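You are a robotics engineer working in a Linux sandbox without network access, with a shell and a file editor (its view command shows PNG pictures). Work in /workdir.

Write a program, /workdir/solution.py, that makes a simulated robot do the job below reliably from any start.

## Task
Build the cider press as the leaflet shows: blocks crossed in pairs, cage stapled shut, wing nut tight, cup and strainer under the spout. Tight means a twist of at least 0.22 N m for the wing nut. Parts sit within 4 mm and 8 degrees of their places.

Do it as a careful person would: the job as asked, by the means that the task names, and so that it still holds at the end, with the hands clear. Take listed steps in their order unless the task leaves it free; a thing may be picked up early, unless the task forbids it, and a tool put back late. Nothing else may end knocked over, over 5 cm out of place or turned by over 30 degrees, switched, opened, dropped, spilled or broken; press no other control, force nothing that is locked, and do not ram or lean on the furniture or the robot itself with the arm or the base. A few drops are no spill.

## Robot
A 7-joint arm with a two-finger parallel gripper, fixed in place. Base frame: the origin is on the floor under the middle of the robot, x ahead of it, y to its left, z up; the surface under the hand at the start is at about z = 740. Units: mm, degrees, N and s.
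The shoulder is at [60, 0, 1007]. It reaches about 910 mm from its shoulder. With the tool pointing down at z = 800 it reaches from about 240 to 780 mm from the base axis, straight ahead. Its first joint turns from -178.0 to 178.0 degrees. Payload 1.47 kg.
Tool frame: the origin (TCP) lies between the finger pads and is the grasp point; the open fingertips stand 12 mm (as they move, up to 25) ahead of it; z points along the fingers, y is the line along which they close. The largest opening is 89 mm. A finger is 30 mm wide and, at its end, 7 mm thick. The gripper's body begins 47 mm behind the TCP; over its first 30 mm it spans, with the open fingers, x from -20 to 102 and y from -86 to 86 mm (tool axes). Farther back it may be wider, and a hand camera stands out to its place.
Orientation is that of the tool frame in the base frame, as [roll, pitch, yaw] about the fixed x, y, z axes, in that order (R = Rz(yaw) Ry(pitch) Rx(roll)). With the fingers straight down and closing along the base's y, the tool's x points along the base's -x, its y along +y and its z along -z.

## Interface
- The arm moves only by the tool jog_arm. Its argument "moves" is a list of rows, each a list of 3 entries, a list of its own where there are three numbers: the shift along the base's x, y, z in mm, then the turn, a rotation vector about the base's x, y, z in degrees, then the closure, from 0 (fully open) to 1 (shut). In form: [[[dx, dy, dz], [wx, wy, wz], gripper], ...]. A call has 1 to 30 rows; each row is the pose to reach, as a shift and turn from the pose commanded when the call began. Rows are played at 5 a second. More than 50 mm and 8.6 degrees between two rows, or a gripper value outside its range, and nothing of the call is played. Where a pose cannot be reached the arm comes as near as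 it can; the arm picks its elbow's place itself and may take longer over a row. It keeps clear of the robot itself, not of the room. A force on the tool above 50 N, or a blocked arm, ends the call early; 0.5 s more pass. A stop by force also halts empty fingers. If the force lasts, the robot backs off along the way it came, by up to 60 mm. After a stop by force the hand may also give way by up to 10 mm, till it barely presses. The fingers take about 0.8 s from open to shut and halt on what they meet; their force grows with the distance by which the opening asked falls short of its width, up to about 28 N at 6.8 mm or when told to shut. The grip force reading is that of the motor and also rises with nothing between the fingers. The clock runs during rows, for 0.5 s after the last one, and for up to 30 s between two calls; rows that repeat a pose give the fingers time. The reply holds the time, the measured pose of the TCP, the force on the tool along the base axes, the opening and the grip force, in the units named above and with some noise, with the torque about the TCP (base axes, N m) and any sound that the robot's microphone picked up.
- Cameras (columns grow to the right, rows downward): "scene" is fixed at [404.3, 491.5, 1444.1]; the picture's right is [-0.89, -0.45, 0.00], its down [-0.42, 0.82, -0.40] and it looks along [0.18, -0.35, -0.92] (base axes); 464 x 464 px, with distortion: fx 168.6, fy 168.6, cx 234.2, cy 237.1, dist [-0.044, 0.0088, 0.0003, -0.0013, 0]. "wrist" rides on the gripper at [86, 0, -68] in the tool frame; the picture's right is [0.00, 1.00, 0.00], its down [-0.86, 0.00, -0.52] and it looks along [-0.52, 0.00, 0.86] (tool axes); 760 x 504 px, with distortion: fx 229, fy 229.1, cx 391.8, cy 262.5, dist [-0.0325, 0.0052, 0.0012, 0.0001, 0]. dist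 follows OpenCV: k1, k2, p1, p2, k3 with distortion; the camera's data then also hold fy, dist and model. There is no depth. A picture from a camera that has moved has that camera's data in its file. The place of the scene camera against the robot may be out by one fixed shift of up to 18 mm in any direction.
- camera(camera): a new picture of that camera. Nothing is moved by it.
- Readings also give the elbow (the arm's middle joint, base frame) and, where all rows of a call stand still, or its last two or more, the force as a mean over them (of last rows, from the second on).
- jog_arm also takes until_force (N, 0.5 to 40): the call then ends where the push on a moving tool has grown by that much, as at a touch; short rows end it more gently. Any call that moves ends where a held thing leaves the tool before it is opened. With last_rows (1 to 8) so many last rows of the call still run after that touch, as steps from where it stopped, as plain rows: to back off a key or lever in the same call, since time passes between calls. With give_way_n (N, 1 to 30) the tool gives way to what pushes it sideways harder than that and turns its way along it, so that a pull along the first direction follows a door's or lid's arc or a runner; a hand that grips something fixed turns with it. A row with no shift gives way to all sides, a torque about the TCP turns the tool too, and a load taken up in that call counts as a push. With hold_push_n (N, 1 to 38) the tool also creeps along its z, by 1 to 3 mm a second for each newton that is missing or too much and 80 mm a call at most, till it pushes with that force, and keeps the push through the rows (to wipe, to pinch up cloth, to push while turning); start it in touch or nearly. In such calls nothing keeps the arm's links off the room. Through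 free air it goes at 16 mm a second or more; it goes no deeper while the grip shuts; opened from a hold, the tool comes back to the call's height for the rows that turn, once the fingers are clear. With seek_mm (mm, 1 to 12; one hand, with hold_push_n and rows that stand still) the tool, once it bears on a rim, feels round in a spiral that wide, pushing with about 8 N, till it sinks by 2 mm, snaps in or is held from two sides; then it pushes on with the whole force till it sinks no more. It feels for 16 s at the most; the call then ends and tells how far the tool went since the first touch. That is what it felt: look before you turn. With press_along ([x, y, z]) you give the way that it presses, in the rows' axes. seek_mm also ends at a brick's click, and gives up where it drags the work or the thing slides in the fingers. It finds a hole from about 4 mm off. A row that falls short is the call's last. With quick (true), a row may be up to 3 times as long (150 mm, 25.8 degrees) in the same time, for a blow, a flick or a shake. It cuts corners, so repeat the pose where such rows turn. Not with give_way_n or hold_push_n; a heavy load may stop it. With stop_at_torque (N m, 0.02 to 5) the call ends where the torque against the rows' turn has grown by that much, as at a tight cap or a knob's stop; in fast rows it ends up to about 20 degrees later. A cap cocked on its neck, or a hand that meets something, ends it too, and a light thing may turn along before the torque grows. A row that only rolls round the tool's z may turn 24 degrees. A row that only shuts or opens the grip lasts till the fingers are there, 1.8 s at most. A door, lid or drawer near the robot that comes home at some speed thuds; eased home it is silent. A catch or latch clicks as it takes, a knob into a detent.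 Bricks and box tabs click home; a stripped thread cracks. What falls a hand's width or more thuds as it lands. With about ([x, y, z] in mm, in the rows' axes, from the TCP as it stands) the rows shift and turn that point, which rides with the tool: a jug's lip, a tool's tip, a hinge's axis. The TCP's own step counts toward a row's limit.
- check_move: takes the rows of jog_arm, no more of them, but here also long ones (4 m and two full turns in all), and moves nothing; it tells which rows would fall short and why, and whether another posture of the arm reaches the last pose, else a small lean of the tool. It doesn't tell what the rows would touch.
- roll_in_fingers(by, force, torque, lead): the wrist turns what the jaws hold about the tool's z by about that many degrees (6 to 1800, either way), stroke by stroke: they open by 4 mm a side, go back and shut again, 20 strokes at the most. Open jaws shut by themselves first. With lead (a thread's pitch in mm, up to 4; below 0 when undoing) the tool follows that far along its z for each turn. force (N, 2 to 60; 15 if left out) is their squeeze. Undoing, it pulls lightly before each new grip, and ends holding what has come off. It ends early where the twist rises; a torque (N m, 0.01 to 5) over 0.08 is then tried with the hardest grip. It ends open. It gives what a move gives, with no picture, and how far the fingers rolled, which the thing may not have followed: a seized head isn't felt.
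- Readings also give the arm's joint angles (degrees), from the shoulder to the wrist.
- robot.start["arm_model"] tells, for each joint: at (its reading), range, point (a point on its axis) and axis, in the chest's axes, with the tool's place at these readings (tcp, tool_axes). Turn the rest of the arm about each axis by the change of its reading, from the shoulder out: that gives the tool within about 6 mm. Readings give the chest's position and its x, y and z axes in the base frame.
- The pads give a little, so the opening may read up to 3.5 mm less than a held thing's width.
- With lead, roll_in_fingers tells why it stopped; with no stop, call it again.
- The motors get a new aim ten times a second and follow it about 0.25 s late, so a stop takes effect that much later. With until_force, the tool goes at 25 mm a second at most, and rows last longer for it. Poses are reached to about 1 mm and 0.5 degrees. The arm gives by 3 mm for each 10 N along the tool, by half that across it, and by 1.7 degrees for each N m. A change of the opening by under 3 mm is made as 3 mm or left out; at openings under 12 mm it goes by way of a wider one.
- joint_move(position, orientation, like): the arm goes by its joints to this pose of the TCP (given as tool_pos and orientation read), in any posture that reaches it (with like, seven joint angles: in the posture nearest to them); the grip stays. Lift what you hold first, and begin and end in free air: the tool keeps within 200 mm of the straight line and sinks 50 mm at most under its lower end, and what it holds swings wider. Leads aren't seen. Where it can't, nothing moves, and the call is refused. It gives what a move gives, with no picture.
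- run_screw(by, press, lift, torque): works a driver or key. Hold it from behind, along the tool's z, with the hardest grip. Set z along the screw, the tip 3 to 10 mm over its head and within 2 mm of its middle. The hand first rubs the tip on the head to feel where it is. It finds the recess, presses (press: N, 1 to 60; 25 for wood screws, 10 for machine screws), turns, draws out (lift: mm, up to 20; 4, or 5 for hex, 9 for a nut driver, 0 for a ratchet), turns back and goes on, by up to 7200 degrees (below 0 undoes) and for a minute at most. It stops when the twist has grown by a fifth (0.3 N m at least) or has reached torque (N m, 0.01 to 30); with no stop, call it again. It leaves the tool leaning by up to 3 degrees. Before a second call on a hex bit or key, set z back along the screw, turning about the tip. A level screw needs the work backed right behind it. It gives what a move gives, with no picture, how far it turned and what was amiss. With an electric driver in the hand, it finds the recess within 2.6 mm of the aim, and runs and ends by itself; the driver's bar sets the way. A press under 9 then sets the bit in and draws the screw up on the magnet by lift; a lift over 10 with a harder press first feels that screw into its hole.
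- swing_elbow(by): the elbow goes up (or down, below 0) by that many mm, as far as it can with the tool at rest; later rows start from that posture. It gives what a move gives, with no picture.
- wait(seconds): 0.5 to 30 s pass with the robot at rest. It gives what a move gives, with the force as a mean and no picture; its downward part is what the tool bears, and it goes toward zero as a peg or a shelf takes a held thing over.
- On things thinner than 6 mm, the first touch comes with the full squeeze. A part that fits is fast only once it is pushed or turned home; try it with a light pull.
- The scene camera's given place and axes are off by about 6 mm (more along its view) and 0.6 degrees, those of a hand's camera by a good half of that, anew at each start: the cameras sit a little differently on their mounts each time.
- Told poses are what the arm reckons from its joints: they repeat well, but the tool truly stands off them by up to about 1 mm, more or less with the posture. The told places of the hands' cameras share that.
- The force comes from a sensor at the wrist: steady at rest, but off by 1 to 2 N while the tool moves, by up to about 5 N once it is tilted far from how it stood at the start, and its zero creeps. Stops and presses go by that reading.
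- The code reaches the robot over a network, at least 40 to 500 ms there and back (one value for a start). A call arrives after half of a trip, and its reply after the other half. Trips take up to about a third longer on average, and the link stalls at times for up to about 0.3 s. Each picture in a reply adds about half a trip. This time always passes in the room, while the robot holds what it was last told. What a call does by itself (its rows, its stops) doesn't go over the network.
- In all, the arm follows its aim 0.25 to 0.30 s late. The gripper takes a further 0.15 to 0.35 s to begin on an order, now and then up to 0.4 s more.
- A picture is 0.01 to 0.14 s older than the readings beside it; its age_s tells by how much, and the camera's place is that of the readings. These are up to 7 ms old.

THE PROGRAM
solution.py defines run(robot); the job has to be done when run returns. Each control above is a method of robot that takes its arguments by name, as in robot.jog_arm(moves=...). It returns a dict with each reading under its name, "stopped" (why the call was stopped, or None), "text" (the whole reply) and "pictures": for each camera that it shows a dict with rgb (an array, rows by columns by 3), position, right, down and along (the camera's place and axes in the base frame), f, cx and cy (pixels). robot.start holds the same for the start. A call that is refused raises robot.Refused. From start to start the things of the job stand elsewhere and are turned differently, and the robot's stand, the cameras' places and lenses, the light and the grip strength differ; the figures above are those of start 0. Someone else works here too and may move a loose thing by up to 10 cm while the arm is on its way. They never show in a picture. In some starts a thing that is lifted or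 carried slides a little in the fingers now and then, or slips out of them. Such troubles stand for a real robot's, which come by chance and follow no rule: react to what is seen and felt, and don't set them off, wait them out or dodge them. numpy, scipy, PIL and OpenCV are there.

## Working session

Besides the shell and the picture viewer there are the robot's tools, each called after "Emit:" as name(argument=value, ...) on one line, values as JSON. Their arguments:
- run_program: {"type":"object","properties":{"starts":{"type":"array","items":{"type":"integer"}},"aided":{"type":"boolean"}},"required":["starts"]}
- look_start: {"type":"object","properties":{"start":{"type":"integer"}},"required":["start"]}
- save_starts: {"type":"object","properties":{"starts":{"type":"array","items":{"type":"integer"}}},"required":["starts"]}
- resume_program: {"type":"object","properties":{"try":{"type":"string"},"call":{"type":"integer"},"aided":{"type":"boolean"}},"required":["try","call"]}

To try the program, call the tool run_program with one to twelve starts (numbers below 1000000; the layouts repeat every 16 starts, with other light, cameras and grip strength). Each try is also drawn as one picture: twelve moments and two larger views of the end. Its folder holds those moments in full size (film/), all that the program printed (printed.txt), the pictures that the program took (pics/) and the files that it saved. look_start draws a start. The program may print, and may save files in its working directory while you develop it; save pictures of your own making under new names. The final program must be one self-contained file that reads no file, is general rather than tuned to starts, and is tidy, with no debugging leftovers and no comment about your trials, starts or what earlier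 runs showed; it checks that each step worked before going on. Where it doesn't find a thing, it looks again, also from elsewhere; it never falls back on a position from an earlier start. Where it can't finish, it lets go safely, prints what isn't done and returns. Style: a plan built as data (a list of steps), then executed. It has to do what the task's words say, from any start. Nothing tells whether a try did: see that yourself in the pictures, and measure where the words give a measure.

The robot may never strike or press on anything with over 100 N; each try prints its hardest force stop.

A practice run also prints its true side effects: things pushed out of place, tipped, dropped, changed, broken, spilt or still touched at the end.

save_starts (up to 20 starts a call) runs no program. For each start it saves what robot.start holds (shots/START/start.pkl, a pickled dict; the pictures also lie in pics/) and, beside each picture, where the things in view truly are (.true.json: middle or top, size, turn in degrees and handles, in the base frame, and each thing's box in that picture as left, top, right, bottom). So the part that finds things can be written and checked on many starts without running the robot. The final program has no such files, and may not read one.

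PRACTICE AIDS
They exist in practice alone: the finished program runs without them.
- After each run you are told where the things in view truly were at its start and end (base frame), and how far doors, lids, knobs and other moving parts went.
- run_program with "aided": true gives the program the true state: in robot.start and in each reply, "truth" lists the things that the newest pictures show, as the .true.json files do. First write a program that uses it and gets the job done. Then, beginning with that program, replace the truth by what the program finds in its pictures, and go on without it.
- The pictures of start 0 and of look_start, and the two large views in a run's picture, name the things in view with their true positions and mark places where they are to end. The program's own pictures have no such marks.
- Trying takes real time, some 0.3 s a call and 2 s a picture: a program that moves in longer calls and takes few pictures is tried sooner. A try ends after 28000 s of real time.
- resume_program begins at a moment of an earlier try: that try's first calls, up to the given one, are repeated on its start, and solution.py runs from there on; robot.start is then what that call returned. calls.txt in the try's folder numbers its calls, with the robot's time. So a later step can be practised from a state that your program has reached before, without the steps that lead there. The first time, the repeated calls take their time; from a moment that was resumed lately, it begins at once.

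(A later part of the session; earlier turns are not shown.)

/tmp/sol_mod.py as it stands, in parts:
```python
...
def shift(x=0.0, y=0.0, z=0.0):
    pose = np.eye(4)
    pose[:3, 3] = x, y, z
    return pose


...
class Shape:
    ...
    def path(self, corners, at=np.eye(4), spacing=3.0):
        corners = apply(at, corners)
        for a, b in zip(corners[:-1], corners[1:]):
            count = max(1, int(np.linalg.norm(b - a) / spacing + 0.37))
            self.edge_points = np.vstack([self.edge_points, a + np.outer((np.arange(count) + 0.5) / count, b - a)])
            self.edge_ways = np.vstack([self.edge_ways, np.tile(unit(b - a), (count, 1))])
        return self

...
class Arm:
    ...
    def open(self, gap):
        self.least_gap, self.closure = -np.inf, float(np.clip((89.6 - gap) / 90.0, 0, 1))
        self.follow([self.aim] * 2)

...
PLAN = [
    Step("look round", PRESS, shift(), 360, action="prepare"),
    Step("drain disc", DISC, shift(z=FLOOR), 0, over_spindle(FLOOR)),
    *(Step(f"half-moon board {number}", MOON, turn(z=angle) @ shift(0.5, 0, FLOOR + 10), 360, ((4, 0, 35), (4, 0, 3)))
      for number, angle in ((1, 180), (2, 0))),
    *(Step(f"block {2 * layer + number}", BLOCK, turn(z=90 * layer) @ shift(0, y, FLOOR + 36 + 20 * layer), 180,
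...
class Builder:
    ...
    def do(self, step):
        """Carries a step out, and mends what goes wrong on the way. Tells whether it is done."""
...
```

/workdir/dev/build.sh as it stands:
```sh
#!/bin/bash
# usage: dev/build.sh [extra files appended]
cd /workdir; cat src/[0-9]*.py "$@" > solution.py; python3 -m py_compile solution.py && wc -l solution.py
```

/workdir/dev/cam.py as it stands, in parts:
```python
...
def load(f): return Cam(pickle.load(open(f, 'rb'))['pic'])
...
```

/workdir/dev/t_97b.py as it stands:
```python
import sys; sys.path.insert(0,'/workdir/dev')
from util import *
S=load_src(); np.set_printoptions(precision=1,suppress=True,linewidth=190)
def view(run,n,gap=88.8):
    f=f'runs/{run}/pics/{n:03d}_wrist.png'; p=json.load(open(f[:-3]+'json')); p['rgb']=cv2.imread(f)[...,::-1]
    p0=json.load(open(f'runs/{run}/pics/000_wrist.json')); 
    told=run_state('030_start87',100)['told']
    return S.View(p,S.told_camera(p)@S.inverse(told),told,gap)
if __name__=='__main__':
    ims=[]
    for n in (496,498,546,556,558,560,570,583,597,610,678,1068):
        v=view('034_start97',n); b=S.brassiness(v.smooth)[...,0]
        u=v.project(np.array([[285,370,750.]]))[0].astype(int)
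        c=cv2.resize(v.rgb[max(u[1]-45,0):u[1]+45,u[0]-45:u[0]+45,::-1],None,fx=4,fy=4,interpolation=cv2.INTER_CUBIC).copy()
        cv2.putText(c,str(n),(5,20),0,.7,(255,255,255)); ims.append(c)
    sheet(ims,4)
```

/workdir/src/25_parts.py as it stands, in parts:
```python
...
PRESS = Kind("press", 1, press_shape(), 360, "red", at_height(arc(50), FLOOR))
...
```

```bash
cd /workdir; cat src/55_steps.py src/60_build.py
```

```text
# ------------------------------------------------------------------ the plan

@dataclass(eq=False)
class Step:
    """One part and its place in the press's frame; period, approach and drop are those of a Place."""
    name: str
    kind: Kind
    pose: np.ndarray
    period: float
    approach: tuple = ()
    drop: float = 0.0
    action: str = "install"


def over_spindle(height):
    return ((0, 0, SPINDLE_TOP + 14 - height),)


PLAN = [
    Step("look round", PRESS, shift(), 360, action="prepare"),
    Step("drain disc", DISC, shift(z=FLOOR), 0, over_spindle(FLOOR)),
    *(Step(f"half-moon board {number}", MOON, turn(z=angle) @ shift(0.5, 0, FLOOR + 10), 360, ((4, 0, 35), (4, 0, 3)))
      for number, angle in ((1, 180), (2, 0))),
    *(Step(f"block {2 * layer + number}", BLOCK, turn(z=90 * layer) @ shift(0, y, FLOOR + 36 + 20 * layer), 180,
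           ((0, 0, 28),))
      for layer in range(3) for number, y in ((1, 28), (2, -28))),
    *(Step(f"cage half {number}", CAGE, turn(z=angle) @ shift(z=FLOOR), 360,
           ((75, 0, 35), (5, 0, 35), (5, 0, 3), (0, 0, 3)))
      for number, angle in ((1, 180), (2, 0))),
    *(Step(f"staple {number}", STAPLE, shift(0, y, FLOOR + LUG_TOP), 180, ((0, 0, LEG + 12),))
      for number, y in ((1, LUG_Y), (2, -LUG_Y))),
    Step("pressure plate", PLATE, shift(z=FLOOR + 96), 0, over_spindle(FLOOR + 96), drop=2),
    Step("washer", WASHER, shift(z=FLOOR + 114), 0, over_spindle(FLOOR + 114)),
    Step("wing nut", NUT, shift(z=NUT_START), 0, over_spindle(NUT_START)),
    Step("wing nut tight", NUT, shift(z=NUT_SEAT), 0, action="tighten"),
    Step("cup", CUP, shift(CUP_X, 0, BOARD), 360, ((32, 0, 40), (32, 0, 12), (2, 0, 12), (2, 0, 2))),
    Step("strainer", STRAINER, shift(CUP_X, 0, BOARD + CUP_SEAT), 0, ((32, 0, 30), (32, 0, 12), (0, 0, 12))),
]


# ------------------------------------------------------------- doing the job

SEEN = 0.4          # the least support at which a close view bears a thing out
TIGHT = 0.4         # N m
MOST_TRIES = 40     # transfers and setbacks in one step
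NUDGES = ((0, 0), (0, 0), (-2, 0), (2, 0), (0, 1.6), (0, -1.6), (-4, 0), (4, 0))    # across and along the closing line
OUTLOOKS = (None, 0, 45, -45, 90, -90)      # headings at which to look for the press; first from where the arm is
SWEEPS = ((0, 0.8), (-15, 0.8), (15, 0.68), (-7, 0.8), (7, 0.68), (-22, 0.8), (22, 0.68))   # turn aside, least merit


def error_of(thing, goal):
    """How far, and by what angle, a thing is off its goal; a round thing may be turned any way."""
    by = thing.middle - apply(goal, thing.kind.shape.middle)
    spin = between(goal, thing.pose)[1]
    if thing.kind is NUT:       # it may meet the thread a little higher or lower
        by[2] /= 2
    return np.linalg.norm(by), np.linalg.norm(spin if thing.kind.period else spin[:2])


class Builder:
    def __init__(self, robot):
        self.arm, self.scene = Arm(robot), Scene()
        self.planner = Planner(self.arm.joints, self.scene, robot.start["pictures"]["scene"]["position"])
        self.first_view = self.arm.view_of(robot.start["pictures"]["wrist"])
        self.trail = []                     # the tool's way back to a safe height, from the top down
        self.outlooks, self.sweeps = cycle(OUTLOOKS), cycle(SWEEPS)
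        self.press = self.just_seen = None
        self.load, self.slid = None, False  # the thing in the hand, and whether it has slid there
        self.anchor = self.grip = None      # how it has been held since it last slid, and how the last look saw that

    # getting about

    def over(self, heading, radius, lean):
        """A pose at a safe height, by its heading and distance from the shoulder, with the camera outward."""
        return (shift(*self.arm.joints.shoulder[:2]) @ turn(z=heading) @ shift(radius, 0, SAFE_HEIGHT + 35)
                @ tool_down(0, lean))

    def heading_of(self, point):
        x, y = (point - self.arm.joints.shoulder)[:2]
        return np.degrees(np.arctan2(y, x)), np.hypot(x, y)

    def easy_pose(self, pose):
        return moved(self.over(self.heading_of(pose[:3, 3])[0], 400, 0), 70 * UP)

    def unwind(self):
        """Brings the arm back to an easy posture in short swings, each at a safe height. Tells whether it got there."""
        now, easy = self.arm.angles, self.arm.joints.solve([self.easy_pose(self.arm.pose)])[0][0]
        postures = np.linspace(now, easy, int(np.abs(easy - now).max() / 12) + 2)[1:]
        poses = self.arm.joints.forward(postures)[0]
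        poses[:, 2, 3] = np.maximum(poses[:, 2, 3], SAFE_HEIGHT + 60)
        return [self.arm.swing(pose, posture) for pose, posture in zip(poses, postures)][-1]

    def travel(self, pose, posture=None):
        """Swings at a safe height to a pose up there, if need be by way of poses in easier reach."""
        self.withdraw()
        if self.arm.turned_over:
            self.unwind()
        if self.arm.swing(pose, posture):
            return
        for end in (self.arm.pose, pose):
            self.arm.swing(self.easy_pose(end))
            if self.arm.swing(pose, posture):
                return
        heading, radius = self.heading_of(pose[:3, 3] - WRIST * pose[:3, 2])
        halt = moved(pose, apply(turn(z=heading), (400 - radius, 0, 20)))
        if not ((self.arm.swing(halt) or self.unwind() and self.arm.swing(halt)) and self.arm.line(pose)):
            raise Setback("the arm finds no way there")

    def descend(self, poses):
        """Goes down by these poses; the last 70 mm slowly, and no farther than to a touch."""
        self.trail = (self.trail or [self.arm.aim]) + poses
        path = [pose for leg in zip([self.arm.aim, *poses], poses) for pose in steps_to(*leg, 5, 1)]
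        fast, slow = path[:-14][::-7][::-1], path[-14:] + path[-1:]
        if not (self.arm.follow(fast) and self.arm.follow(slow, until_force=10)):
            raise Setback("the arm was held up on its way down")

    def withdraw(self):
        """Goes back up to a safe height."""
        if self.trail:
            top, *lower = self.trail
            above = [pose for pose in lower[::-1] if pose[2, 3] > self.arm.pose[2, 3] + 1]
            if not self.arm.line(*above, top, settle=0):
                self.arm.line(moved(self.arm.pose, 30 * UP), top, step=15, settle=0)
            self.trail = []

    # looking

    def look_from(self, poses):
        views = []
        for pose in poses:
            with suppress(Setback):
                self.travel(pose)
                views.append(self.arm.look())
        return views

    def round_press(self, angles):
        """Poses from which the camera faces the tray, by the tool's heading and lean."""
        tray, heading = apply(self.press.pose, FLOOR * UP), self.heading_of(self.press.pose[:3, 3])[0]
        return [shift(*tray) @ tool_down(heading + yaw, lean) @ shift(10, 0, -250) for yaw, lean in angles]

    def calibrate(self, views):
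        """Finds, with the help of the things that these views show, where the camera truly sits on the hand."""
        things = [thing for thing in self.scene.things if thing.kind not in (WALL, LEAFLET)]
        for thing in things:
            thing.pose = level(thing.pose)
        if calibrate(things, views, self.scene.screens) < 0.5:
            raise Setback("the pictures don't agree")
        self.arm.mount = views[0].mount
        self.scene.lay_out(self.press.pose)

    def find_press(self):
        """Looks for the press, each time from elsewhere, and gives views of it from all round."""
        heading = next(self.outlooks)
        views = [self.first_view] if heading is None else self.look_from([self.over(heading, 400, -12)])
        self.scene.things.clear()
        self.scene.search(views, shift(400, 0, TABLE), (400, 650), [PRESS])
        if not self.scene.things:
            raise Setback("the press isn't to be seen from here")
        self.press = self.scene.things[0]
        self.press.pose[2, 3], self.press.built = TABLE, True
        views = self.look_from(self.round_press(((0, -22), (100, 20), (100, -22), (0, 15), (-100, -22), (-100, 20))))
        if len(views) < 3:
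            raise Setback("the arm finds no way round the press")
        self.arm.centre_tool(views)
        self.calibrate(views)
        return views

    def survey(self):
        """Looks over the whole table for the things whose places aren't known, each time from elsewhere."""
        aside, least = next(self.sweeps)
        ahead = yaw_of(self.press.pose) + 90 + aside
        views = self.look_from([self.over(ahead + side, 500, -28) for side in (-60, -30, 0, 30, 60)]
                               + [self.over(ahead + side, 340, -8) for side in (55, 0, -55)])
        self.scene.search_table(views, least)
        return views

    def prepare(self, step):
        near, wide = self.find_press(), self.survey()
        self.calibrate(near + wide)
        self.scene.search_table(wide)
        for _ in range(2):
            if any(len(self.scene.of(kind)) < kind.count for kind in KINDS):
                self.survey()
        for leaflet in self.scene.of(LEAFLET):
            leaflet.built = True
        return True

    def find_again(self, thing):
        """Makes sure where a thing and its neighbours are now; looks from elsewhere if it has gone."""
        views, self.just_seen = [], thing
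        if thing.fallen:
            self.withdraw()
            self.arm.open(OPEN)
        for aside, nearer in ((0, 70), (18, 0), (-18, 140)):
            heading, radius = self.heading_of(thing.middle)
            lean = np.interp(radius, (200, 850), (-4, -26))
            for view in self.look_from([self.over(heading + aside, np.clip(radius - nearer, 340, 540), lean)]):
                views.append(view)
                self.scene.update(view, thing.middle)
                if thing.sure and self.scene.best_views(thing.kind, thing.pose, [view], thing):
                    return self.scene.check_heading(thing, view)
        self.scene.search(views, shift(*thing.middle[:2], TABLE), (300, 300), [thing.kind])
        if not thing.sure:
            self.survey()
        if not thing.sure:
            thing.fallen = True
            raise Setback(f"the {thing.kind.name} isn't to be found")

    def lose(self, thing):
        """Notes that a thing has left the hand, and may lie in any way somewhere under it."""
        self.load = self.grip = None
        thing.pose, thing.way_out = shift(*self.arm.pose[:2, 3], TABLE), ()
        thing.sure, thing.fallen, thing.falls = False, True, thing.falls + 1

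    def refit(self, thing, view, leeway):
        """Fits a thing, which may have been moved, to a close view. Tells whether the view bears it out."""
        pose, support = locate(thing.kind.shape, thing.pose, view, leeway, self.scene.bodies(thing), thing.kind.period)
        if support > SEEN:
            thing.pose = pose
            self.scene.check_heading(thing, view)
        return support > SEEN

    def refit_supports(self, place, view):
        """Brings up to date the things that fix a place."""
        for support in place.supports:
            leeway = (1, 1, 0.5, 0.05, 0.05, 0.2) if support is self.press else (3, 3, 0.7, 0.3, 0.3, 3)
            pose, share = fit(support.kind.shape, support.pose, [view], leeway, self.scene.bodies(support))
            support.pose = pose if share > 0.45 else support.pose

    def refit_load(self):
        """Looks how the load sits in the hand, and gives the view. A slide has to show from a little higher too."""
        thing, anchor = self.load, self.anchor
        for second_look in (False, True):
            if second_look:
                self.arm.line(moved(self.arm.aim, 12 * UP), step=5, until_force=8)
            view = self.arm.look()
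            thing.pose, slid = locate_held(thing.kind.shape, view.tool @ inverse(anchor.pose), anchor.point, view,
                                           self.scene.bodies(thing))
            self.grip = replace(anchor, pose=inverse(thing.pose) @ view.tool)
            if not slid:
                return view
        self.anchor, self.slid = self.grip, True
        return view

    def refit_released(self, thing, goal, view, may_catch):
        """Fits a thing that was let go: as it would settle at its goal or, if it may have caught, as it was held."""
        shape, period, others = thing.kind.shape, thing.kind.period, self.scene.bodies(thing)
        by, spin = between(goal @ shift(*shape.middle), thing.pose @ shift(*shape.middle))
        settled = spun(moved(goal, by * (1, 1, 0)), spin[2], apply(goal, shape.middle) + by)
        pinned = may_catch and thing.kind is STAPLE     # if it is down at all, its holes keep it at its goal
        pose, support = locate(shape, goal if pinned else settled, view, (3, 3, 0.5, 0.3, 0.3, 4), others, period, 0.25)
        if apart(goal, pose)[0] > 2.5 if pinned else may_catch and support < 0.72:
            caught, merit = locate(shape, thing.pose, view, (3, 3, 3, 4, 4, 4), others, period, 0.25)
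            higher = apply(caught, shape.middle)[2] > apply(goal, shape.middle)[2] + 1
            if higher and merit > support + (0 if pinned else 0.12):
                pose, support = caught, merit
        thing.pose = pose
        self.scene.check_heading(thing, view)
        return support > SEEN and (thing.kind is not STAPLE or view.shows_brass(apply(pose, STAPLE_HEAD)))

    # carrying

    def grasp(self, thing, grip, way):
        """Goes in along a way, takes hold of a thing and brings it back out."""
        self.arm.rebase()
        inward = empty_handed(way)
        self.arm.line(*inward, step=5, until_force=8)
        if apart(self.arm.pose, way[-1])[0] > 3:
            self.arm.line(inward[0], step=12, settle=0)
            raise Setback("the fingers met something")
        holding = self.arm.shut(grip.width)
        if thing.kind is BLOCK and thing.falls and abs(self.arm.gap + grip.width - sum(BLOCK_SIDES)) < 0.7:
            quarter = turn(x=90 if grip.width == BLOCK_SIDES[0] else -90)     # it lies on its other side
            thing.pose, holding = thing.pose @ shift(z=10) @ quarter @ shift(z=-10), False
        if not holding:
            self.arm.open(grip.opening if not thing.way_out else grip.release)
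            self.arm.line(*inward[-2::-1], step=12, settle=0)
            raise Setback(f"the grip on the {thing.kind.name} failed")
        self.load, self.slid, self.anchor, self.grip = thing, False, grip, grip
        self.arm.line(*way[-2::-1], step=12, settle=0)

    def take(self, thing, transfer):
        grip, visit, place, expected = transfer.grip, transfer.take, transfer.place, thing.pose
        self.travel(visit.climb[-1], visit.posture)
        self.arm.open(grip.opening)
        thing.failed += (grip,)
        self.descend([visit.climb[0], visit.way[0]])
        thing.sure = self.refit(thing, self.arm.look(), (4, 4, 6 if thing.kind is WASHER else 1, 0.5, 0.5, 4))
        distance, angle = error_of(thing, expected)
        if not thing.sure or distance > 7 or angle > 10:
            if thing.falls:
                thing.sure, thing.fallen = False, True
            elif thing.sure:        # it has been moved, through no fault of the grip
                thing.failed = thing.failed[:-1]
            raise Setback(f"the {thing.kind.name} isn't where it was seen")
        thing.haunts = (thing.pose, thing.way_out), (place.pose(transfer.put.angle), place.way_out())
        correction = between(visit.way[-1], thing.pose @ inverse(expected) @ visit.way[-1])
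        self.grasp(thing, grip, [moved(pose, *correction) for pose in visit.way])
        thing.failed = ()

    def skim(self, route):
        """Follows a low route with the load. Tells whether it came to the end."""
        try:
            for first in range(0, len(route), 15):
                if not self.arm.follow(route[first:first + 15]) or self.arm.turned_over:
                    return False
                self.arm.raise_elbow()
            return True
        finally:
            self.trail = self.planner.way_up(self.arm.pose, self.arm.angles, self.load, self.grip)[::-1]

    def carry(self, transfer):
        """Brings the load to the start of its way into a place: low over the table if that can be, else high."""
        visit = transfer.put
        route = self.planner.route(self.arm.aim, self.arm.angles, visit, self.load, self.grip)
        low = (bool(route) and self.skim(route)
               and self.planner.allows(visit.way, self.arm.angles, self.grip.width, self.scene.bodies(self.load)))
        if not low:
            self.travel(visit.climb[-1], visit.posture)
        self.trail = visit.climb[::-1]
        self.refit_load()
        near = self.way_in(transfer)[0]
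        self.descend([near] if low else [moved(visit.climb[0], *between(visit.way[0], near)), near])

    def way_in(self, transfer):
        """The way to a transfer's place for the thing as it now sits in the hand."""
        thing, grip, place = self.load, self.grip, transfer.place
        way = place.way(transfer.put.angle, grip)
        if self.slid and ((thing.kind is STAPLE and place.supports) or not self.planner.allows(
                way, transfer.put.posture, grip.release, self.scene.bodies(thing))):
            raise Setback(f"the {thing.kind.name} has slid too far in the fingers")
        return way

    def lower(self, transfer):
        """Lowers the load into its place. Where it meets something on the way, lifts it and looks again."""
        slack = transfer.place.slack
        for count, (across, along) in enumerate(NUDGES):
            if self.slid and count >= 4:
                break
            view = self.refit_load()
            self.refit_supports(transfer.place, view)
            closing = view.tool[:3, 1]
            way = [moved(pose, along * closing + across * np.cross(closing, UP)) for pose in self.way_in(transfer)]
            self.arm.rebase()
            self.arm.line(way[0], step=5)
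            self.arm.line(*way[1:], step=5, until_force=8)
            short = between(way[-1], self.arm.pose)[0]
            if np.linalg.norm(short[:2]) < slack / 2 and short[2] < slack:
                return way
            self.arm.line(*(pose for pose in way[::-1] if pose[2, 3] > self.arm.pose[2, 3] - 1), step=10, settle=2)
        raise Setback(f"the {self.load.kind.name} doesn't go into its place")

    def let_go(self, transfer, way):
        """Opens the jaws, backs out and looks where the thing has come to rest, unless it was let fall on the table."""
        thing, grip, place = self.load, self.grip, transfer.place
        thing.pose, thing.way_out = moved(self.arm.pose @ inverse(grip.pose), -place.drop * UP), place.way_out()
        self.just_seen, self.load, self.grip = thing, None, None
        self.arm.open(grip.release)
        self.arm.line(*empty_handed(way[:-1] + [self.arm.aim])[-2::-1], step=15, settle=2)
        if place.drop and not place.supports:
            thing.haunts = ((thing.pose, ()),)
            return self.lose(thing)
        view = self.arm.look()
        if not self.refit_released(thing, place.pose(transfer.put.angle), view, bool(place.supports)):
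            self.lose(thing)
            raise Setback(f"the {thing.kind.name} isn't where it was put")
        self.refit_supports(place, view)

    def put(self, transfer, exact=False):
        """Puts the load in a transfer's place; if that has to be exact, sets it right while it is a little off."""
        thing, place = self.load, transfer.place
        self.carry(transfer)
        for most_distance, most_angle in ((2.2, 5), (2.8, 6), (3.4, 7)):
            self.let_go(transfer, self.lower(transfer))
            distance, angle = error_of(thing, place.pose(transfer.put.angle))
            if not exact or (distance < most_distance and angle < most_angle):
                return self.withdraw()
            if distance > 12 or angle > 15:
                break
            self.grasp(thing, transfer.grip, way_to(thing.pose @ transfer.grip.pose, place.offsets()))
        raise Setback(f"the {thing.kind.name} is off its place")

    def put_aside(self):
        """Frees the hand of a load that couldn't be put in its place."""
        transfer = self.planner.set_down(self.load, self.grip)
        if not transfer:
            raise Setback(f"there is no room to set the {self.load.kind.name} down")
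        self.put(transfer)

    def shove(self, thing, visit, push):
        """Pushes a thing a little way over the table with the shut fingers."""
        self.travel(visit.climb[-1], visit.posture)
        self.arm.open(0)
        self.descend([visit.climb[0], *visit.way])
        self.arm.line(moved(visit.way[-1], push), step=5, until_force=8)
        self.lose(thing)
        self.withdraw()

    def make_room(self, thing):
        """Pushes a thing that can't be gripped where it lies toward more room, or moves a part that hems it in."""
        shove = self.planner.shove(thing)
        if shove:
            return self.shove(thing, *shove)
        parts = [other for other in self.scene.things
                 if other is not thing and other.kind.grips and other.sure and not other.built]
        gaps = {other: clearance(apply(other.pose, other.kind.shape.skin), [thing.body], 90) for other in parts}
        for other in sorted(parts, key=gaps.get):
            transfer = gaps[other] < 90 and self.planner.transfer(other, self.planner.free_places(other))
            if transfer:
                self.take(other, transfer)
                return self.put(transfer)
        thing.sure, thing.fallen = False, True      # perhaps it doesn't lie as it seemed to

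    def retire(self):
        """Leaves the hand empty and clear of the work. A load that is left is lowered till it touches, and let go."""
        if self.load:
            top = self.arm.pose
            with suppress(Slip):
                self.arm.line(moved(top, (TABLE - top[2, 3]) * UP), step=5, until_force=6)
            self.arm.open(self.grip.release)
            self.arm.line(top)
        self.withdraw()

    # the steps

    def place_of(self, step):
        halves = [half for half in self.scene.of(CAGE) if half.built]

        def facing_its_mate():
            aside = (inverse(self.press.pose) @ halves[0].pose)[1, 3]
            return self.press.pose @ shift(y=np.clip(aside, -1.5, 1.5)) @ step.pose

        def between_lugs():
            nominal = self.press.pose @ step.pose
            lugs = np.vstack([apply(half.pose, LUGS) for half in halves])
            a, b = lugs[np.argsort(np.linalg.norm(lugs - nominal[:3, 3], axis=1))[:2]]
            x, y, _ = (b - a) @ nominal[:3, :3]
            askew = np.degrees(np.arctan(y / x))
            return shift(*(a + b) / 2) @ turn(z=yaw_of(nominal) + askew - np.clip(askew, -LUG_PLAY, LUG_PLAY))

        def on_the_cup():
            return shift(*self.scene.of(CUP)[0].pose[:3, 3] + CUP_SEAT * UP) @ turn(z=yaw_of(self.press.pose))

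        if step.kind is CAGE and halves:
            return Place([self.press, *halves], facing_its_mate, step.period, step.approach)
        if step.kind is STAPLE:
            return Place(halves, between_lugs, step.period, step.approach, slack=12, lying=LYING)
        if step.kind is STRAINER:
            return Place(self.scene.of(CUP), on_the_cup, step.period, step.approach)
        return Place([self.press], lambda: self.press.pose @ step.pose, step.period, step.approach, step.drop,
                     most_lean=15 if step.kind is NUT else 90)

    def places_for(self, thing, goal):
        """Where a thing may go next: upright if it has toppled, a lying staple into its rest, or else to its goal."""
        if thing.stance.then:
            return self.planner.free_places(thing)
        if thing.kind is STAPLE and thing.pose[2, 2] > 0.7:
            rest = self.choose(REST)
            slots = [Place([rest], lambda x=x: level(rest.pose) @ shift(x, 0, REST_TOP) @ turn(z=90), 180,
                           ((0, 0, LEG - 2),), drop=14, lying=LYING, most_lean=58) for x in (24, -24)]
            return [slot for slot in slots if self.planner.leads_on(thing, slot, goal)] or [goal]
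        return [goal]

    def choose(self, kind):
        """The loose thing of a kind to go for: one that is near its place or has fallen, else the handiest."""
        if all(thing.built for thing in self.scene.of(kind)):
            self.survey()
        loose = [thing for thing in self.scene.of(kind) if not thing.built]
        if not loose:
            raise Setback(f"no {kind.name} is to be found")
        return min(loose, key=lambda thing: (not thing.way_out, thing.setbacks // 3, not thing.falls,
                                             abs(self.heading_of(thing.middle)[1] - 480)))

    def install(self, step):
        """Makes one transfer toward a part's place. Tells whether the part is now there."""
        for thing in self.scene.things:
            if thing.fallen:
                self.find_again(thing)
        thing, goal = self.choose(step.kind), self.place_of(step)
        try:
            if step.kind is STAPLE and thing.pose[2, 2] > 0.7:
                self.find_again(self.choose(REST))
            if thing is not self.just_seen or not thing.sure:
                self.find_again(thing)
            self.just_seen = None
            transfer = len(thing.failed) < 4 and self.planner.transfer(thing, self.places_for(thing, goal))
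            if not transfer:
                thing.failed = ()
                self.make_room(thing)
                raise Setback(f"there is no safe grip on the {thing.kind.name}")
            self.take(thing, transfer)
            self.put(transfer, exact=transfer.place is goal)
        except Setback:
            thing.setbacks += 1
            raise
        thing.built = transfer.place is goal
        return thing.built

    def hub_grip(self, nut, heading):
        """The upright tool's pose on the nut's hub, across its wings, from which a clockwise stroke can start."""
        yaw = heading - 45 + (yaw_of(nut.pose) - heading + 45) % 180
        return shift(*self.press.pose[:2, 3], nut.pose[2, 3]) @ turn(z=yaw) @ NUT.grips[0].pose

    def tighten(self, step):
        """Turns the nut down by half turns, and then by small steps until the twist is enough."""
        nut, heading = self.scene.of(NUT)[0], self.heading_of(self.press.pose[:3, 3])[0]
        seat, idle = apply(self.press.pose, step.pose[:3, 3])[2], []
        start = self.hub_grip(nut, heading)
        self.travel(moved(start, (SAFE_HEIGHT + 25 - start[2, 3]) * UP))
        self.arm.open(76)
        self.descend([moved(start, 30 * UP)])
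        for _ in range(20):
            if not self.refit(nut, self.arm.look(), (1, 1, 3, 2, 2, 4)):
                raise Setback("the wing nut isn't seen on the spindle")
            start, left = self.hub_grip(nut, heading), nut.pose[2, 3] - seat
            self.arm.roll(wrap(yaw_of(start) - heading) - wrap(yaw_of(self.arm.pose) - heading), 22)
            self.arm.rebase()
            self.arm.line(start, step=5, until_force=10)
            idle.append(self.arm.twist)
            if not self.arm.shut(NUT.grips[0].width):
                self.arm.open(76)
                raise Setback("the grip on the wing nut failed")
            self.arm.least_gap = -np.inf
            stroke = wrap(yaw_of(start) - heading) + 95
            free = self.arm.roll(-stroke, 22 if left > 3 else 10, -PITCH * stroke / 360, stop_at_torque=0.15)
            tight = not free and left < 6 and self.wring(np.mean(idle))     # a stop higher up is not its seat
            nut.pose = level(self.arm.pose @ inverse(NUT.grips[0].pose))
            self.arm.open(76)
            if tight:
                self.withdraw()
                return True
        raise Setback("the wing nut doesn't come tight")

    def wring(self, idle):
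        """Turns on by small steps, through the hub's slip in the jaws. Tells whether the twist came to be enough."""
        for _ in range(18):
            self.arm.roll(-3.5, 2)
            if self.arm.twist - idle > TIGHT:
                return True
        return False

    def do(self, step):
        """Carries a step out, and mends what goes wrong on the way. Tells whether it is done."""
        for _ in range(MOST_TRIES):
            try:
                if self.load:
                    self.put_aside()
                elif getattr(self, step.action)(step):
                    return True
            except (Setback, self.arm.robot.Refused) as setback:
                print(f"{step.name}: {setback}")
                if isinstance(setback, Slip):
                    self.lose(self.load)
        return False


def run(robot):
    builder = Builder(robot)
    left = list(dropwhile(builder.do, PLAN))
    builder.retire()
    print("not done: " + ", ".join(step.name for step in left) if left else "the cider press is built")
```

```bash
cd /workdir; sed -n 215,303p src/25_parts.py; cat dev/log.py; ls runs | tail -30; cat runs/034_start97/printed.txt | head -30; ls runs/034_start97
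```

```text
    "red": ((0.55, -0.3, -2.0), (2.5, 0.5, 0.3)),
    "wood": ((0.08, 0.17, -0.9), (0.5, 0.68, 0.7)),
    "brass": ((0.0, 0.55, -0.9), (0.55, 2.5, 1.0)),
    "dark": ((-0.18, -0.18, -3.0), (0.2, 0.2, -0.3)),
    "pale": ((-0.15, -0.15, 0.03), (0.22, 0.22, 2.0)),
    "grey": ((-0.15, -0.15, -0.5), (0.15, 0.15, 1.2)),
}


def add_toppled_stances():
    """A toppled thing is taken with the hand leaning far to one side, and set up with it leaning to the other."""
    leans, on_side = (0, -20, -45, -50, -55, 35), turn(x=90)

    spots = at_height(arc(74.5, -55, 55, 6), 47)
    grips = [grip for side in (1, -1) for grip in
             pinches(turn(z=side * 77.4) @ shift(74.8, 0, 42) @ turn(x=-side * 90) @ shift(z=-8), 19, 9, (90, -90),
                     (0, 20, -20, 38, -38, 48, -48))
             + pinches(turn(z=side * 66.4) @ shift(74.8, 0, 75), 19, 11, (90, -90), (42, -42, -52), cost=1)
             + pinches(turn(z=side * 55.3) @ shift(74.8, 0, 75), 19, 10, (90, -90), (42, -42, -52), cost=2)]
    on_its_back = CAGE.may_topple(turn(y=90), 360, spots, grips)
    for rotation in (turn(y=90) @ turn(z=11), turn(y=90) @ turn(z=-11), turn(y=-90)):
        CAGE.may_topple(rotation, 360, spots, grips)
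    CAGE.may_topple(turn(x=180), 360, at_height(spots[:, :2], 0), grips, on_its_back)

    def floor_under(kind, rotation, point):
        lying = kind.shape.laid(rotation)
        return inverse(lying) @ shift(*apply(lying, point)[:2], 2.5)

    def topple_staple(rotation, then=None):
        grips = pinches(floor_under(STAPLE, rotation, 6 * UP), 12, 35, (90, -90), leans, (0, 8, -8))
        return STAPLE.may_topple(rotation, 360, STAPLE_HEAD, grips, then)
    propped = topple_staple(turn(x=30))     # with its legs propped up
    topple_staple(turn(x=60))
    topple_staple(on_side, propped)         # on its head, or on an end of it: let go aslant, it settles on its side
    rotation = turn(y=-90)
    aslant = Stance(STAPLE.shape.laid(turn(y=-55)), 360, STAPLE_HEAD, [])
    floor = floor_under(STAPLE, rotation, (0, 12.7, 6)) @ shift(z=12)
    STAPLE.may_topple(rotation, 360, STAPLE_HEAD, pinches(floor, 26, 42.6, (0, 180), LEANS), aslant)

    def topple_nut(rotation, then=None):
        grips = pinches(floor_under(NUT, rotation, 25 * UP), 10, 58, (90, -90), leans)
        return NUT.may_topple(rotation, 360, at_height(arc(8), 10), grips, then)
    topple_nut(on_side @ turn(z=22))
    topple_nut(on_side @ turn(z=-22))
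    topple_nut(turn(x=125), topple_nut(on_side))

    for handle in (-31, 90, 211):
        rotation = on_side @ turn(z=handle)
        CUP.may_topple(rotation, 360, at_height(arc(15), 25),
                       pinches(shift(z=35) @ inverse(rotation) @ shift(z=-8), 14, 54, (90, -90), leans))

    spots, (width, height) = spots_along(-42, 42, 0, 10), BLOCK_SIDES
    on_end = BLOCK.may_topple(turn(y=-90), 180, spots, pinches(shift(25, 0, 3), 17, width, (180,), (-45, -50, -55))
                              + pinches(shift(35, 0, 10) @ turn(y=90), 14, width, (0,), (0, -20)))
    floor = shift(25, -8, 10) @ inverse(on_side)
    BLOCK.may_topple(on_side, 180, spots, pinches(floor, 18, height, (180,), leans)
                     + pinches(floor, 18, height, (0, 180), LEANS, (0, 12, -12), cost=3), on_end)


add_toppled_stances()


@dataclass(eq=False)
class Thing:
    kind: Kind
    pose: np.ndarray
    sure: bool = True       # the last look at its place showed it there
    built: bool = False
    setbacks: int = 0
    falls: int = 0
    way_out: tuple = ()     # offsets by which it leaves a tight place, the farthest first
    failed: tuple = ()      # the grips that have gone wrong on it
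    fallen: bool = False    # it is missing, and may lie in any stance and on top of others
    haunts: tuple = ()      # where it was last taken from and bound for: poses, each with its way out

    @property
    def body(self):
        return self.kind.shape, self.pose

    @property
    def middle(self):
        return apply(self.pose, self.kind.shape.middle)

    @property
    def stance(self):
        return self.kind.stance_at(self.pose)

    def haunt_at(self, pose):
        return next((haunt for haunt in self.haunts if apart(haunt[0], pose)[0] < 6), None)


# ---- development logging (not part of the final program)
import time, pickle, traceback
np.set_printoptions(precision=1, suppress=True, linewidth=200)
_log = open('log.txt', 'w'); _n = [0]; _T0 = time.time(); _B = [None]
def L(*a): print('[%d]' % _n[0], *a, file=_log, flush=True)
class _Robot:
    def __init__(s, r): s.r, s.start, s.Refused = r, r.start, r.Refused
    def __getattr__(s, name):
        def call(**k):
            try: out = getattr(s.r, name)(**k)
            except s.r.Refused as e:
                _n[0] += 1; L('REFUSED', name, e); raise
            _n[0] += 1
            if name != 'camera':
                extra = {a: b for a, b in k.items() if a not in ('moves', 'position', 'orientation', 'like')}
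                snd = [l for l in out['text'].split('\n') if 'sound' in l or 'heard' in l]
                if out['stopped'] or extra or snd or name not in ('jog_arm', 'joint_move') or VERBOSE:
                    L('  ', name, extra or '', np.array(out['tool_pos']), 'F', np.array(out['wrist_force']), 'gap', out['finger_gap'], out['stopped'] or '', *snd)
            return out
        return call
VERBOSE = False
_names = {id(k.shape): k.name for k in KINDS}
def _draw(view, shape, pose, others, tag):
    p, _ = visible_edges(shape, pose, view, others)
    u = view.project(apply(pose, p)); im = cv2.resize(view.rgb[..., ::-1], None, fx=2, fy=2, interpolation=cv2.INTER_CUBIC)
    for a in (u + 0.5) * 2 - 0.5: cv2.circle(im, (int(round(a[0])), int(round(a[1]))), 1, (0, 255, 0), -1)
    cv2.imwrite('f%03d_%s.jpg' % (_n[0], tag.replace(' ', '_')), im)
_locate = locate
def locate(shape, guess, view, leeway, others, period, *a):
    pose, sup = _locate(shape, guess, view, leeway, others, period, *a)
    d, r = between(guess, pose); nm = _names.get(id(shape))
    L('   locate', nm, d, r, 'sup %.2f' % sup)
    _draw(view, shape, pose, others, str(nm))
    if sup < 0.6 or np.linalg.norm(d) > 4: _keep(view, 'loc', name=nm, guess=guess, pose=pose)
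    return pose, sup
_locate_held = locate_held
def locate_held(shape, guess, point, view, others):
    pose, slid = _locate_held(shape, guess, point, view, others)
    nm = _names.get(id(shape)); R = view.tool[:3, :3].T
    L('   held', nm, R @ (apply(pose, point) - apply(guess, point)), R @ between(guess, pose)[1], 'SLID' if slid else '')
    _draw(view, shape, pose, others, 'held_' + str(nm))
    if slid: _keep(view, 'held', name=nm, guess=guess, pose=pose, point=point)
    return pose, slid
def _pack(view): return dict(rgb=view.rgb, tool=view.tool, mount=view.mount, gap=view.gap, focus=view.focus, centre=view.centre, warp=view.warp)
def _keep(view, tag, **k):
    pickle.dump(dict(view=_pack(view), state=_state(_B[0]), **k), open('k%03d_%s.pkl' % (_n[0], tag), 'wb'))
def _wrap(cls, name, before=None, after=None):
    f = getattr(cls, name)
    def g(self, *a, **k):
        if before: before(self, *a, **k)
        try: out = f(self, *a, **k)
        except Setback as e:
            if not getattr(e, 'told', 0): L('SETBACK in', name, ':', e); e.told = 1
            raise
        if after: after(self, out, *a, **k)
        return out
    setattr(cls, name, g)
def _lean(p): return round(-np.degrees(np.arcsin(p[2, 0])))
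def _state(b):
    return dict(things=[(t.kind.name, t.pose, t.sure, t.built) for t in b.scene.things], mount=b.arm.mount, told=b.arm.told_mount, frame=b.scene.frame, offset=b.arm.offset)
def _before_do(b, step):
    _B[0] = b
    L('STEP', step.name, 't=%.0f real=%.0f' % (b.arm.reading['t'], time.time() - _T0)); pickle.dump(_state(b), open('state%03d.pkl' % _n[0], 'wb'))
def _after_put(b, out, tr, exact=False):
    d, r = between(tr.place.pose(tr.put.angle), b.just_seen.pose); L('  placed off', d, r)
_update = Scene.update
def _upd(sc, view, centre):
    old = [(t, t.pose, t.sure) for t in sc.things]; n = len(sc.things)
    _update(sc, view, centre)
    ch = [(t.kind.name, p[:2, 3], t.pose[:2, 3], s, t.sure) for t, p, s in old if s != t.sure or apart(p, t.pose)[0] > 4] + [('new', t.kind.name, t.pose[:2, 3]) for t in sc.things[n:]]
    if ch: L('   update', *ch); _keep(view, 'upd', centre=centre)
Scene.update = _upd
_wrap(Builder, 'do', _before_do)
_wrap(Builder, 'take', lambda b, th, tr: L(' take', th.kind.name, th.pose[:3, 3], round(yaw_of(th.pose)), 'lean', _lean(tr.take.way[-1]), '->', _lean(tr.put.way[-1]), 'skew', tr.grip.skew, 'w', tr.grip.width, 'cost %.1f' % tr.cost, '' if tr.place.supports else 'RELAY'),
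      lambda b, o, th, tr: L('  gap', b.arm.gap, 'of', tr.grip.width))
_wrap(Builder, 'put', None, _after_put)
_wrap(Builder, 'lower', None, lambda b, way, tr: L('  lowered, short by', *between(b.arm.pose, way[-1]), 'offset', b.arm.offset))
for _m in ('install', 'tighten', 'let_go', 'grasp', 'travel', 'put_aside', 'carry'): _wrap(Builder, _m)
def _after_find(b, o, th):
    if th.falls: L('  found', th.kind.name, th.middle, 'stance', th.kind.stances.index(th.stance), 'up', th.pose[2, :3] * 10, 'way_out' if th.way_out else '')
_wrap(Builder, 'find_again', None, _after_find)
_wrap(Builder, 'make_room', lambda b, th: L(' make room for', th.kind.name))
_wrap(Builder, 'shove', lambda b, th, v, push: L(' SHOVE', th.kind.name, th.middle, push, 'lean', _lean(v.way[-1])))
_wrap(Builder, 'lose', lambda b, th: L(' LOSE', th.kind.name, b.arm.pose[:3, 3], 't=%.0f' % b.arm.reading['t']))
_wrap(Builder, 'skim', None, lambda b, o, r: L('  skim', o, 'q', b.arm.angles))
_wrap(Planner, 'route', None, lambda p, r, st, *a: L('  route', len(r), [int(x[2, 3] - TABLE) for x in r[::3]]) if r else L('  NO ROUTE'))
_search = Scene.search
def _srch(sc, views, frame, half, kinds=KINDS, least=0.8):
    if len(views) > 1 and any(t.fallen for t in sc.things):
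        pickle.dump(dict(views=[_pack(v) for v in views], state=_state(_B[0]), frame=frame, half=half, haunts=[(t.kind.name, t.haunts) for t in sc.things if t.fallen]), open('k%03d_fall.pkl' % _n[0], 'wb'))
    _search(sc, views, frame, half, kinds, least)
Scene.search = _srch
_wrap(Builder, 'survey', lambda b, *a: L(' survey', *a))
_wrap(Builder, 'wring', None, lambda b, o, idle: L('  wring', o, 'idle %.2f twist %.2f' % (idle, b.arm.twist)))
_wrap(Builder, 'prepare', None, lambda b, o, st: L('press', b.press.pose[:3, 3], '%.2f' % yaw_of(b.press.pose), 'mount', *between(np.eye(4), inverse(b.arm.told_mount) @ b.arm.mount), 'offset', b.arm.offset, 'missing', [k.name for k in KINDS if len(b.scene.of(k)) < k.count]))
_run = run
def run(robot):
    try: _run(_Robot(robot))
    except Exception: L(traceback.format_exc()); print('crashed')
    if _B[0]: pickle.dump(_state(_B[0]), open('state_end.pkl', 'wb'))
    L('END real=%.0f' % (time.time() - _T0))
029_start82
029_start83
029_start84
030_start85
030_start86
030_start87
030_start88
030_start89
030_start90
030_start91
030_start92
030_start93
030_start94
030_start95
030_start96
031_start93
032_start87
033_start87
034_start100
034_start101
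034_start102
034_start103
034_start104
034_start105
034_start106
034_start107
034_start108
034_start97
034_start98
034_start99
staple 1: it slipped out of the fingers
staple 1: there is no safe grip on the staple
staple 1: there is no safe grip on the staple
staple 1: it slipped out of the fingers
staple 1: it slipped out of the fingers
staple 1: it slipped out of the fingers
staple 1: there is no safe grip on the staple
staple 1: there is no safe grip on the staple
staple 2: there is no safe grip on the staple
staple 2: there is no safe grip on the staple
staple 2: there is no safe grip on the staple
staple 2: there is no safe grip on the staple
staple 2: there is no safe grip on the staple
staple 2: there is no safe grip on the staple
staple 2: there is no safe grip on the staple
staple 2: there is no safe grip on the staple
staple 2: there is no safe grip on the staple
staple 2: there is no safe grip on the staple
staple 2: there is no safe grip on the staple
staple 2: there is no safe grip on the staple
staple 2: there is no safe grip on the staple
staple 2: there is no safe grip on the staple
staple 2: there is no safe grip on the staple
staple 2: there is no safe grip on the staple
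staple 2: there is no safe grip on the staple
staple 2: there is no safe grip on the staple
staple 2: there is no safe grip on the staple
staple 2: there is no safe grip on the staple
staple 2: there is no safe grip on the staple
staple 2: there is no safe grip on the staple
calls.txt
film
film.png
pics
printed.txt
solution.py
```

```bash
cd /workdir; sed -n 480,520p runs/034_start97/calls.txt | cut -c1-200; cat dev/t_97c.py | head -40
```

```text
480 1180.8 s jog_arm
481 1182.8 s jog_arm
482 1183.3 s camera
483 1185.5 s jog_arm
484 1186.0 s camera
485 1187.8 s jog_arm
486 1190.6 s jog_arm
487 1192.2 s jog_arm
488 1194.2 s jog_arm
489 1194.6 s camera
490 1197.0 s jog_arm
491 1199.5 s joint_move
492 1199.9 s camera
493 1204.0 s joint_move
494 1206.2 s jog_arm
495 1208.7 s jog_arm
496 1212.6 s jog_arm
497 1216.8 s jog_arm
498 1220.3 s jog_arm
499 1222.7 s jog_arm
500 1225.8 s joint_move
501 1226.3 s camera
502 1228.0 s joint_move
503 1228.5 s camera
504 1231.3 s joint_move
505 1231.8 s camera
506 1243.7 s joint_move
507 1246.1 s jog_arm
508 1248.5 s jog_arm
509 1252.5 s jog_arm
510 1256.6 s jog_arm
511 1260.8 s jog_arm
512 1262.9 s jog_arm
513 1266.0 s joint_move
514 1266.5 s camera
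515 1269.0 s joint_move
516 1269.4 s camera
517 1271.5 s joint_move
518 1271.9 s camera
519 1285.0 s joint_move
520 1288.3 s jog_arm
import sys; sys.path.insert(0,'/workdir/dev')
from t_97b import *
n=[int(l[1:l.index(']')]) for l in open('runs/027_start65/log.txt') if 'STEP staple 2' in l][0]
start=pickle.load(open('shots/1/start.pkl','rb'))
for ns in ((556,558,560),(570,572,574),(1066,1068,1070)):
    sc=run_scene(S,'027_start65',n)
    st=[t for t in sc.of(S.STAPLE) if not t.built][0]; st.sure=False; st.fallen=True; st.falls=1
    views=[view('034_start97',k) for k in ns]
    sc.search(views,S.shift(260,420,740),(300,300),[S.STAPLE])
    print(ns,st.sure,st.middle,'stance',S.STAPLE.stances.index(st.stance),st.pose[2,:3]*10,round(S.yaw_of(st.pose)))
    pl=S.Planner(S.Joints(start),sc,start['pictures']['scene']['position'])
    t0=time.time(); places=pl.free_places(st); tr=pl.transfer(st,places)
    print('  spots',[p.find()[:2,3] for p in places],'transfer',tr and tr.cost,'%.0fs'%(time.time()-t0))
    take,least=pl.takes(st,st.pose,st.stance.grips)
    put,pleast=pl.puts(st,places[0],st.stance.grips)
    for g in st.stance.grips:
        p=st.pose@g.pose; q=places[0].pose(0)@g.pose
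        print('   lean %4.0f yaw %4.0f -> %4.0f'%(-np.degrees(np.arcsin(p[2,0])),S.yaw_of(p),-np.degrees(np.arcsin(q[2,0]))),'least %.1f take %.1f | put least %.1f %.1f'%(least[g],take(g).cost,pleast[g],put(g).cost))
    break
```

```bash
cd /workdir; cat > dev/exp_prep.py <<'EOF'

def _run(robot):
    b = Builder(robot); _B[0] = b
    print(b.do(PLAN[0]))
EOF
bash dev/build.sh dev/log.py dev/exp_prep.py
```

```text
2401 solution.py
```

Emit:
run_program(starts=[97])

```text
start 97: the program ran to its end; ended at 51 s after 28 calls; force stops 0; side effects: none; picture: runs/035_start97/film.png
truly, at the start (base frame, mm): drain disc middle [272.0, 129.0, 752.0], turned -13.0 degrees; half-moon board middle [279.0, 286.0, 753.0], turned -88.0 degrees; half-moon board middle [463.0, 490.0, 753.0], turned 130.0 degrees; press block middle [482.0, 367.0, 750.0], turned -26.0 degrees; press block middle [295.0, 508.0, 750.0], turned -2.0 degrees; press block middle [276.0, 412.0, 750.0], turned -179.0 degrees; press block middle [519.0, 147.0, 750.0], turned -18.0 degrees; press block middle [706.0, 310.0, 750.0], turned -3.0 degrees; press block middle [707.0, 161.0, 750.0], turned -166.0 degrees; cage half middle [583.0, -61.0, 787.0], turned 7.0 degrees; cage half middle [343.0, -310.0, 787.0], turned 81.0 degrees; cage staple middle [397.0, -522.0, 746.0], turned -135.0 degrees; cage staple middle [565.0, -389.0, 746.0], turned 120.0 degrees; red pressure plate middle [527.0, -581.0, 749.0], turned 40.0 degrees; thrust washer middle [297.0, -582.0, 750.0], turned -121.0 degrees; juice cup middle [255.0, -135.0, 767.0], turned 142.0 degrees
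truly, at the end (base frame, mm): drain disc middle [272.0, 129.0, 752.0], turned -13.0 degrees; half-moon board middle [279.0, 286.0, 753.0], turned -88.0 degrees; half-moon board middle [463.0, 490.0, 753.0], turned 130.0 degrees; press block middle [482.0, 367.0, 750.0], turned -26.0 degrees; press block middle [295.0, 508.0, 750.0], turned -2.0 degrees; press block middle [276.0, 412.0, 750.0], turned -179.0 degrees; press block middle [519.0, 147.0, 750.0], turned -18.0 degrees; press block middle [706.0, 310.0, 750.0], turned -3.0 degrees; press block middle [707.0, 161.0, 750.0], turned -166.0 degrees; cage half middle [583.0, -61.0, 787.0], turned 7.0 degrees; cage half middle [343.0, -310.0, 787.0], turned 81.0 degrees; cage staple middle [397.0, -522.0, 746.0], turned -135.0 degrees; cage staple middle [565.0, -389.0, 746.0], turned 120.0 degrees; red pressure plate middle [527.0, -581.0, 749.0], turned 40.0 degrees; thrust washer middle [297.0, -582.0, 750.0], turned -121.0 degrees; juice cup middle [255.0, -135.0, 767.0], turned 142.0 degrees
True
```

```bash
cd /workdir; cat > dev/t_mk97.py <<'EOF'
import sys, pickle, numpy as np
sys.path.insert(0,'/workdir')
import importlib.util
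spec=importlib.util.spec_from_loader('S',None); S=importlib.util.module_from_spec(spec); sys.modules['S']=S
import glob
exec(''.join(open(f).read() for f in sorted(glob.glob('/workdir/src/[0-9]*.py'))),S.__dict__)
st=pickle.load(open('/workdir/runs/035_start97/state_end.pkl','rb'))
things=[list(t) for t in st['things']]
press=[t for t in things if t[0]==S.PRESS.name][0][1]
for step in S.PLAN[1:]:
    t=[t for t in things if t[0]==step.kind.name and not t[3]][0]
    if step.name=='staple 2':
        t[1]=S.shift(260,420,740); t[2]=False; break
    t[1]=press@step.pose; t[3]=True
st['things']=[tuple(t) for t in things]
pickle.dump(st,open('/workdir/runs/035_start97/made.pkl','wb'))
print([(t[0],t[1][:3,3].round(),t[2],t[3]) for t in things])
EOF
python3 dev/t_mk97.py && python3 dev/mkresume.py 035_start97 made.pkl 'staple 2' 'staple 2' && bash dev/build.sh dev/log.py dev/exp_resume.py; sed -n 552,562p runs/034_start97/calls.txt
```

```text
[('press', array([409., -59., 740.]), True, True), ('half-moon board', array([409., -58., 853.]), True, True), ('half-moon board', array([409., -59., 853.]), True, True), ('block', array([437., -59., 879.]), True, True), ('block', array([381., -59., 879.]), True, True), ('block', array([409., -31., 899.]), True, True), ('block', array([409., -87., 899.]), True, True), ('block', array([381., -59., 919.]), True, True), ('strainer', array([ 377., -429.,  740.]), True, False), ('washer', array([ 294., -586.,  740.]), True, False), ('wall', array([409., -59., 740.]), True, True), ('leaflet', array([ 614., -458.,  740.]), True, True), ('cage half', array([409., -59., 843.]), True, True), ('cage half', array([409., -59., 843.]), True, True), ('drain disc', array([409., -59., 843.]), True, True), ('staple rest', array([ 529., -471.,  738.]), True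, False), ('pressure plate', array([ 525., -582.,  740.]), True, False), ('cup', array([ 264., -141.,  740.]), True, False), ('block', array([437., -59., 919.]), True, True), ('wing nut', array([ 303., -699.,  740.]), True, False), ('staple', array([500., -59., 929.]), True, True), ('staple', array([260., 420., 740.]), False, False)]
2418 solution.py
552 1386.5 s joint_move
553 1387.0 s camera
554 1389.5 s joint_move
555 1390.0 s camera
556 1392.8 s joint_move
557 1393.3 s camera
558 1405.4 s joint_move
559 1408.7 s jog_arm
560 1411.3 s jog_arm
561 1415.3 s jog_arm
562 1419.4 s jog_arm
```

Emit:
resume_program(try="034_start97", call=555)

```text
start 97: the program ran to its end; ended at 1658 s after 113 calls; force stops 0; side effects: none; picture: runs/036_start97/film.png
truly, at the start (base frame, mm): drain disc middle [272.0, 129.0, 752.0], turned -13.0 degrees; half-moon board middle [279.0, 286.0, 753.0], turned -88.0 degrees; half-moon board middle [463.0, 490.0, 753.0], turned 130.0 degrees; press block middle [482.0, 367.0, 750.0], turned -26.0 degrees; press block middle [295.0, 508.0, 750.0], turned -2.0 degrees; press block middle [276.0, 412.0, 750.0], turned -179.0 degrees; press block middle [519.0, 147.0, 750.0], turned -18.0 degrees; press block middle [706.0, 310.0, 750.0], turned -3.0 degrees; press block middle [707.0, 161.0, 750.0], turned -166.0 degrees; cage half middle [583.0, -61.0, 787.0], turned 7.0 degrees; cage half middle [343.0, -310.0, 787.0], turned 81.0 degrees; cage staple middle [397.0, -522.0, 746.0], turned -135.0 degrees; cage staple middle [565.0, -389.0, 746.0], turned 120.0 degrees; red pressure plate middle [527.0, -581.0, 749.0], turned 40.0 degrees; thrust washer middle [297.0, -582.0, 750.0], turned -121.0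 degrees; juice cup middle [255.0, -135.0, 767.0], turned 142.0 degrees
truly, at the end (base frame, mm): drain disc middle [410.0, -61.0, 856.0], turned -83.0 degrees; half-moon board middle [410.0, -27.0, 867.0], turned 90.0 degrees; half-moon board middle [411.0, -95.0, 867.0], turned -90.0 degrees; press block middle [411.0, -32.0, 910.0], turned 0.0 degrees; press block middle [412.0, -88.0, 910.0], turned 0.0 degrees; press block middle [381.0, -62.0, 890.0], turned 89.0 degrees; press block middle [439.0, -58.0, 890.0], turned 90.0 degrees; press block middle [439.0, -60.0, 930.0], turned 90.0 degrees; press block middle [380.0, -59.0, 930.0], turned 89.0 degrees; cage half middle [411.0, -17.0, 891.0], turned 90.0 degrees; cage half middle [411.0, -102.0, 891.0], turned -90.0 degrees; cage staple middle [319.0, -59.0, 926.0], turned 90.0 degrees; cage staple middle [502.0, -59.0, 926.0], turned 90.0 degrees; red pressure plate middle [527.0, -581.0, 749.0], turned 40.0 degrees; thrust washer middle [297.0, -582.0, 750.0], turned -121.0 degrees; juice cup middle [255.0, -135.0, 767.0], turned 142.0 degrees
left []
```

```bash
cd /workdir; ls runs | tail -3; grep -v REFUSED runs/036_start97/log.txt | grep -E 'STEP|found|take|placed|LOSE|SETBACK|SHOVE|END' | cut -c1-170 | head -40
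```

```text
034_start99
035_start97
036_start97
[3] STEP staple 2 t=1394 real=2299
[10]   found staple [354.5 352.4 761.2] stance 3 up [ 0. 10.  0.] 
[10]  take staple [350.5 348.  748.4] 138 lean 0 -> -60 skew 0 w 35 cost 0.8 RELAY
[28]  LOSE staple [291.9 398.3 800.1] t=1461
[29]   placed off [-32.  -59.3  -2.9] [ -10.4  -39.  -145.5]
[36]   found staple [314.1 447.4 749.6] stance 0 up [0.4 1.1 9.9] 
[40]   found staple [314.6 447.2 749.6] stance 0 up [0.4 1.1 9.9] 
[40]  take staple [320.4 457.9 742.2] 150 lean 6 -> 0 skew 0 w 35 cost 0.0 RELAY
[61]   placed off [-1.3  1.9  0. ] [-0. -0.  0.]
[65]   found staple [455.7 336.4 745.6] stance 0 up [ 0. -0. 10.] 
[65]  take staple [466.7 329.8 739.6] 59 lean -55 -> 35 skew 0 w 35 cost 4.7 
[90]   placed off [-1.6  1.2 -0.2] [-0.  -0.   1.5]
[90]  take staple [ 557.  -471.5  781.5] 92 lean 12 -> 12 skew 0 w 35 cost 1.1 
[113]   placed off [-0.2  0.5 -0. ] [0.  0.  0.6]
[113] END real=2825
```

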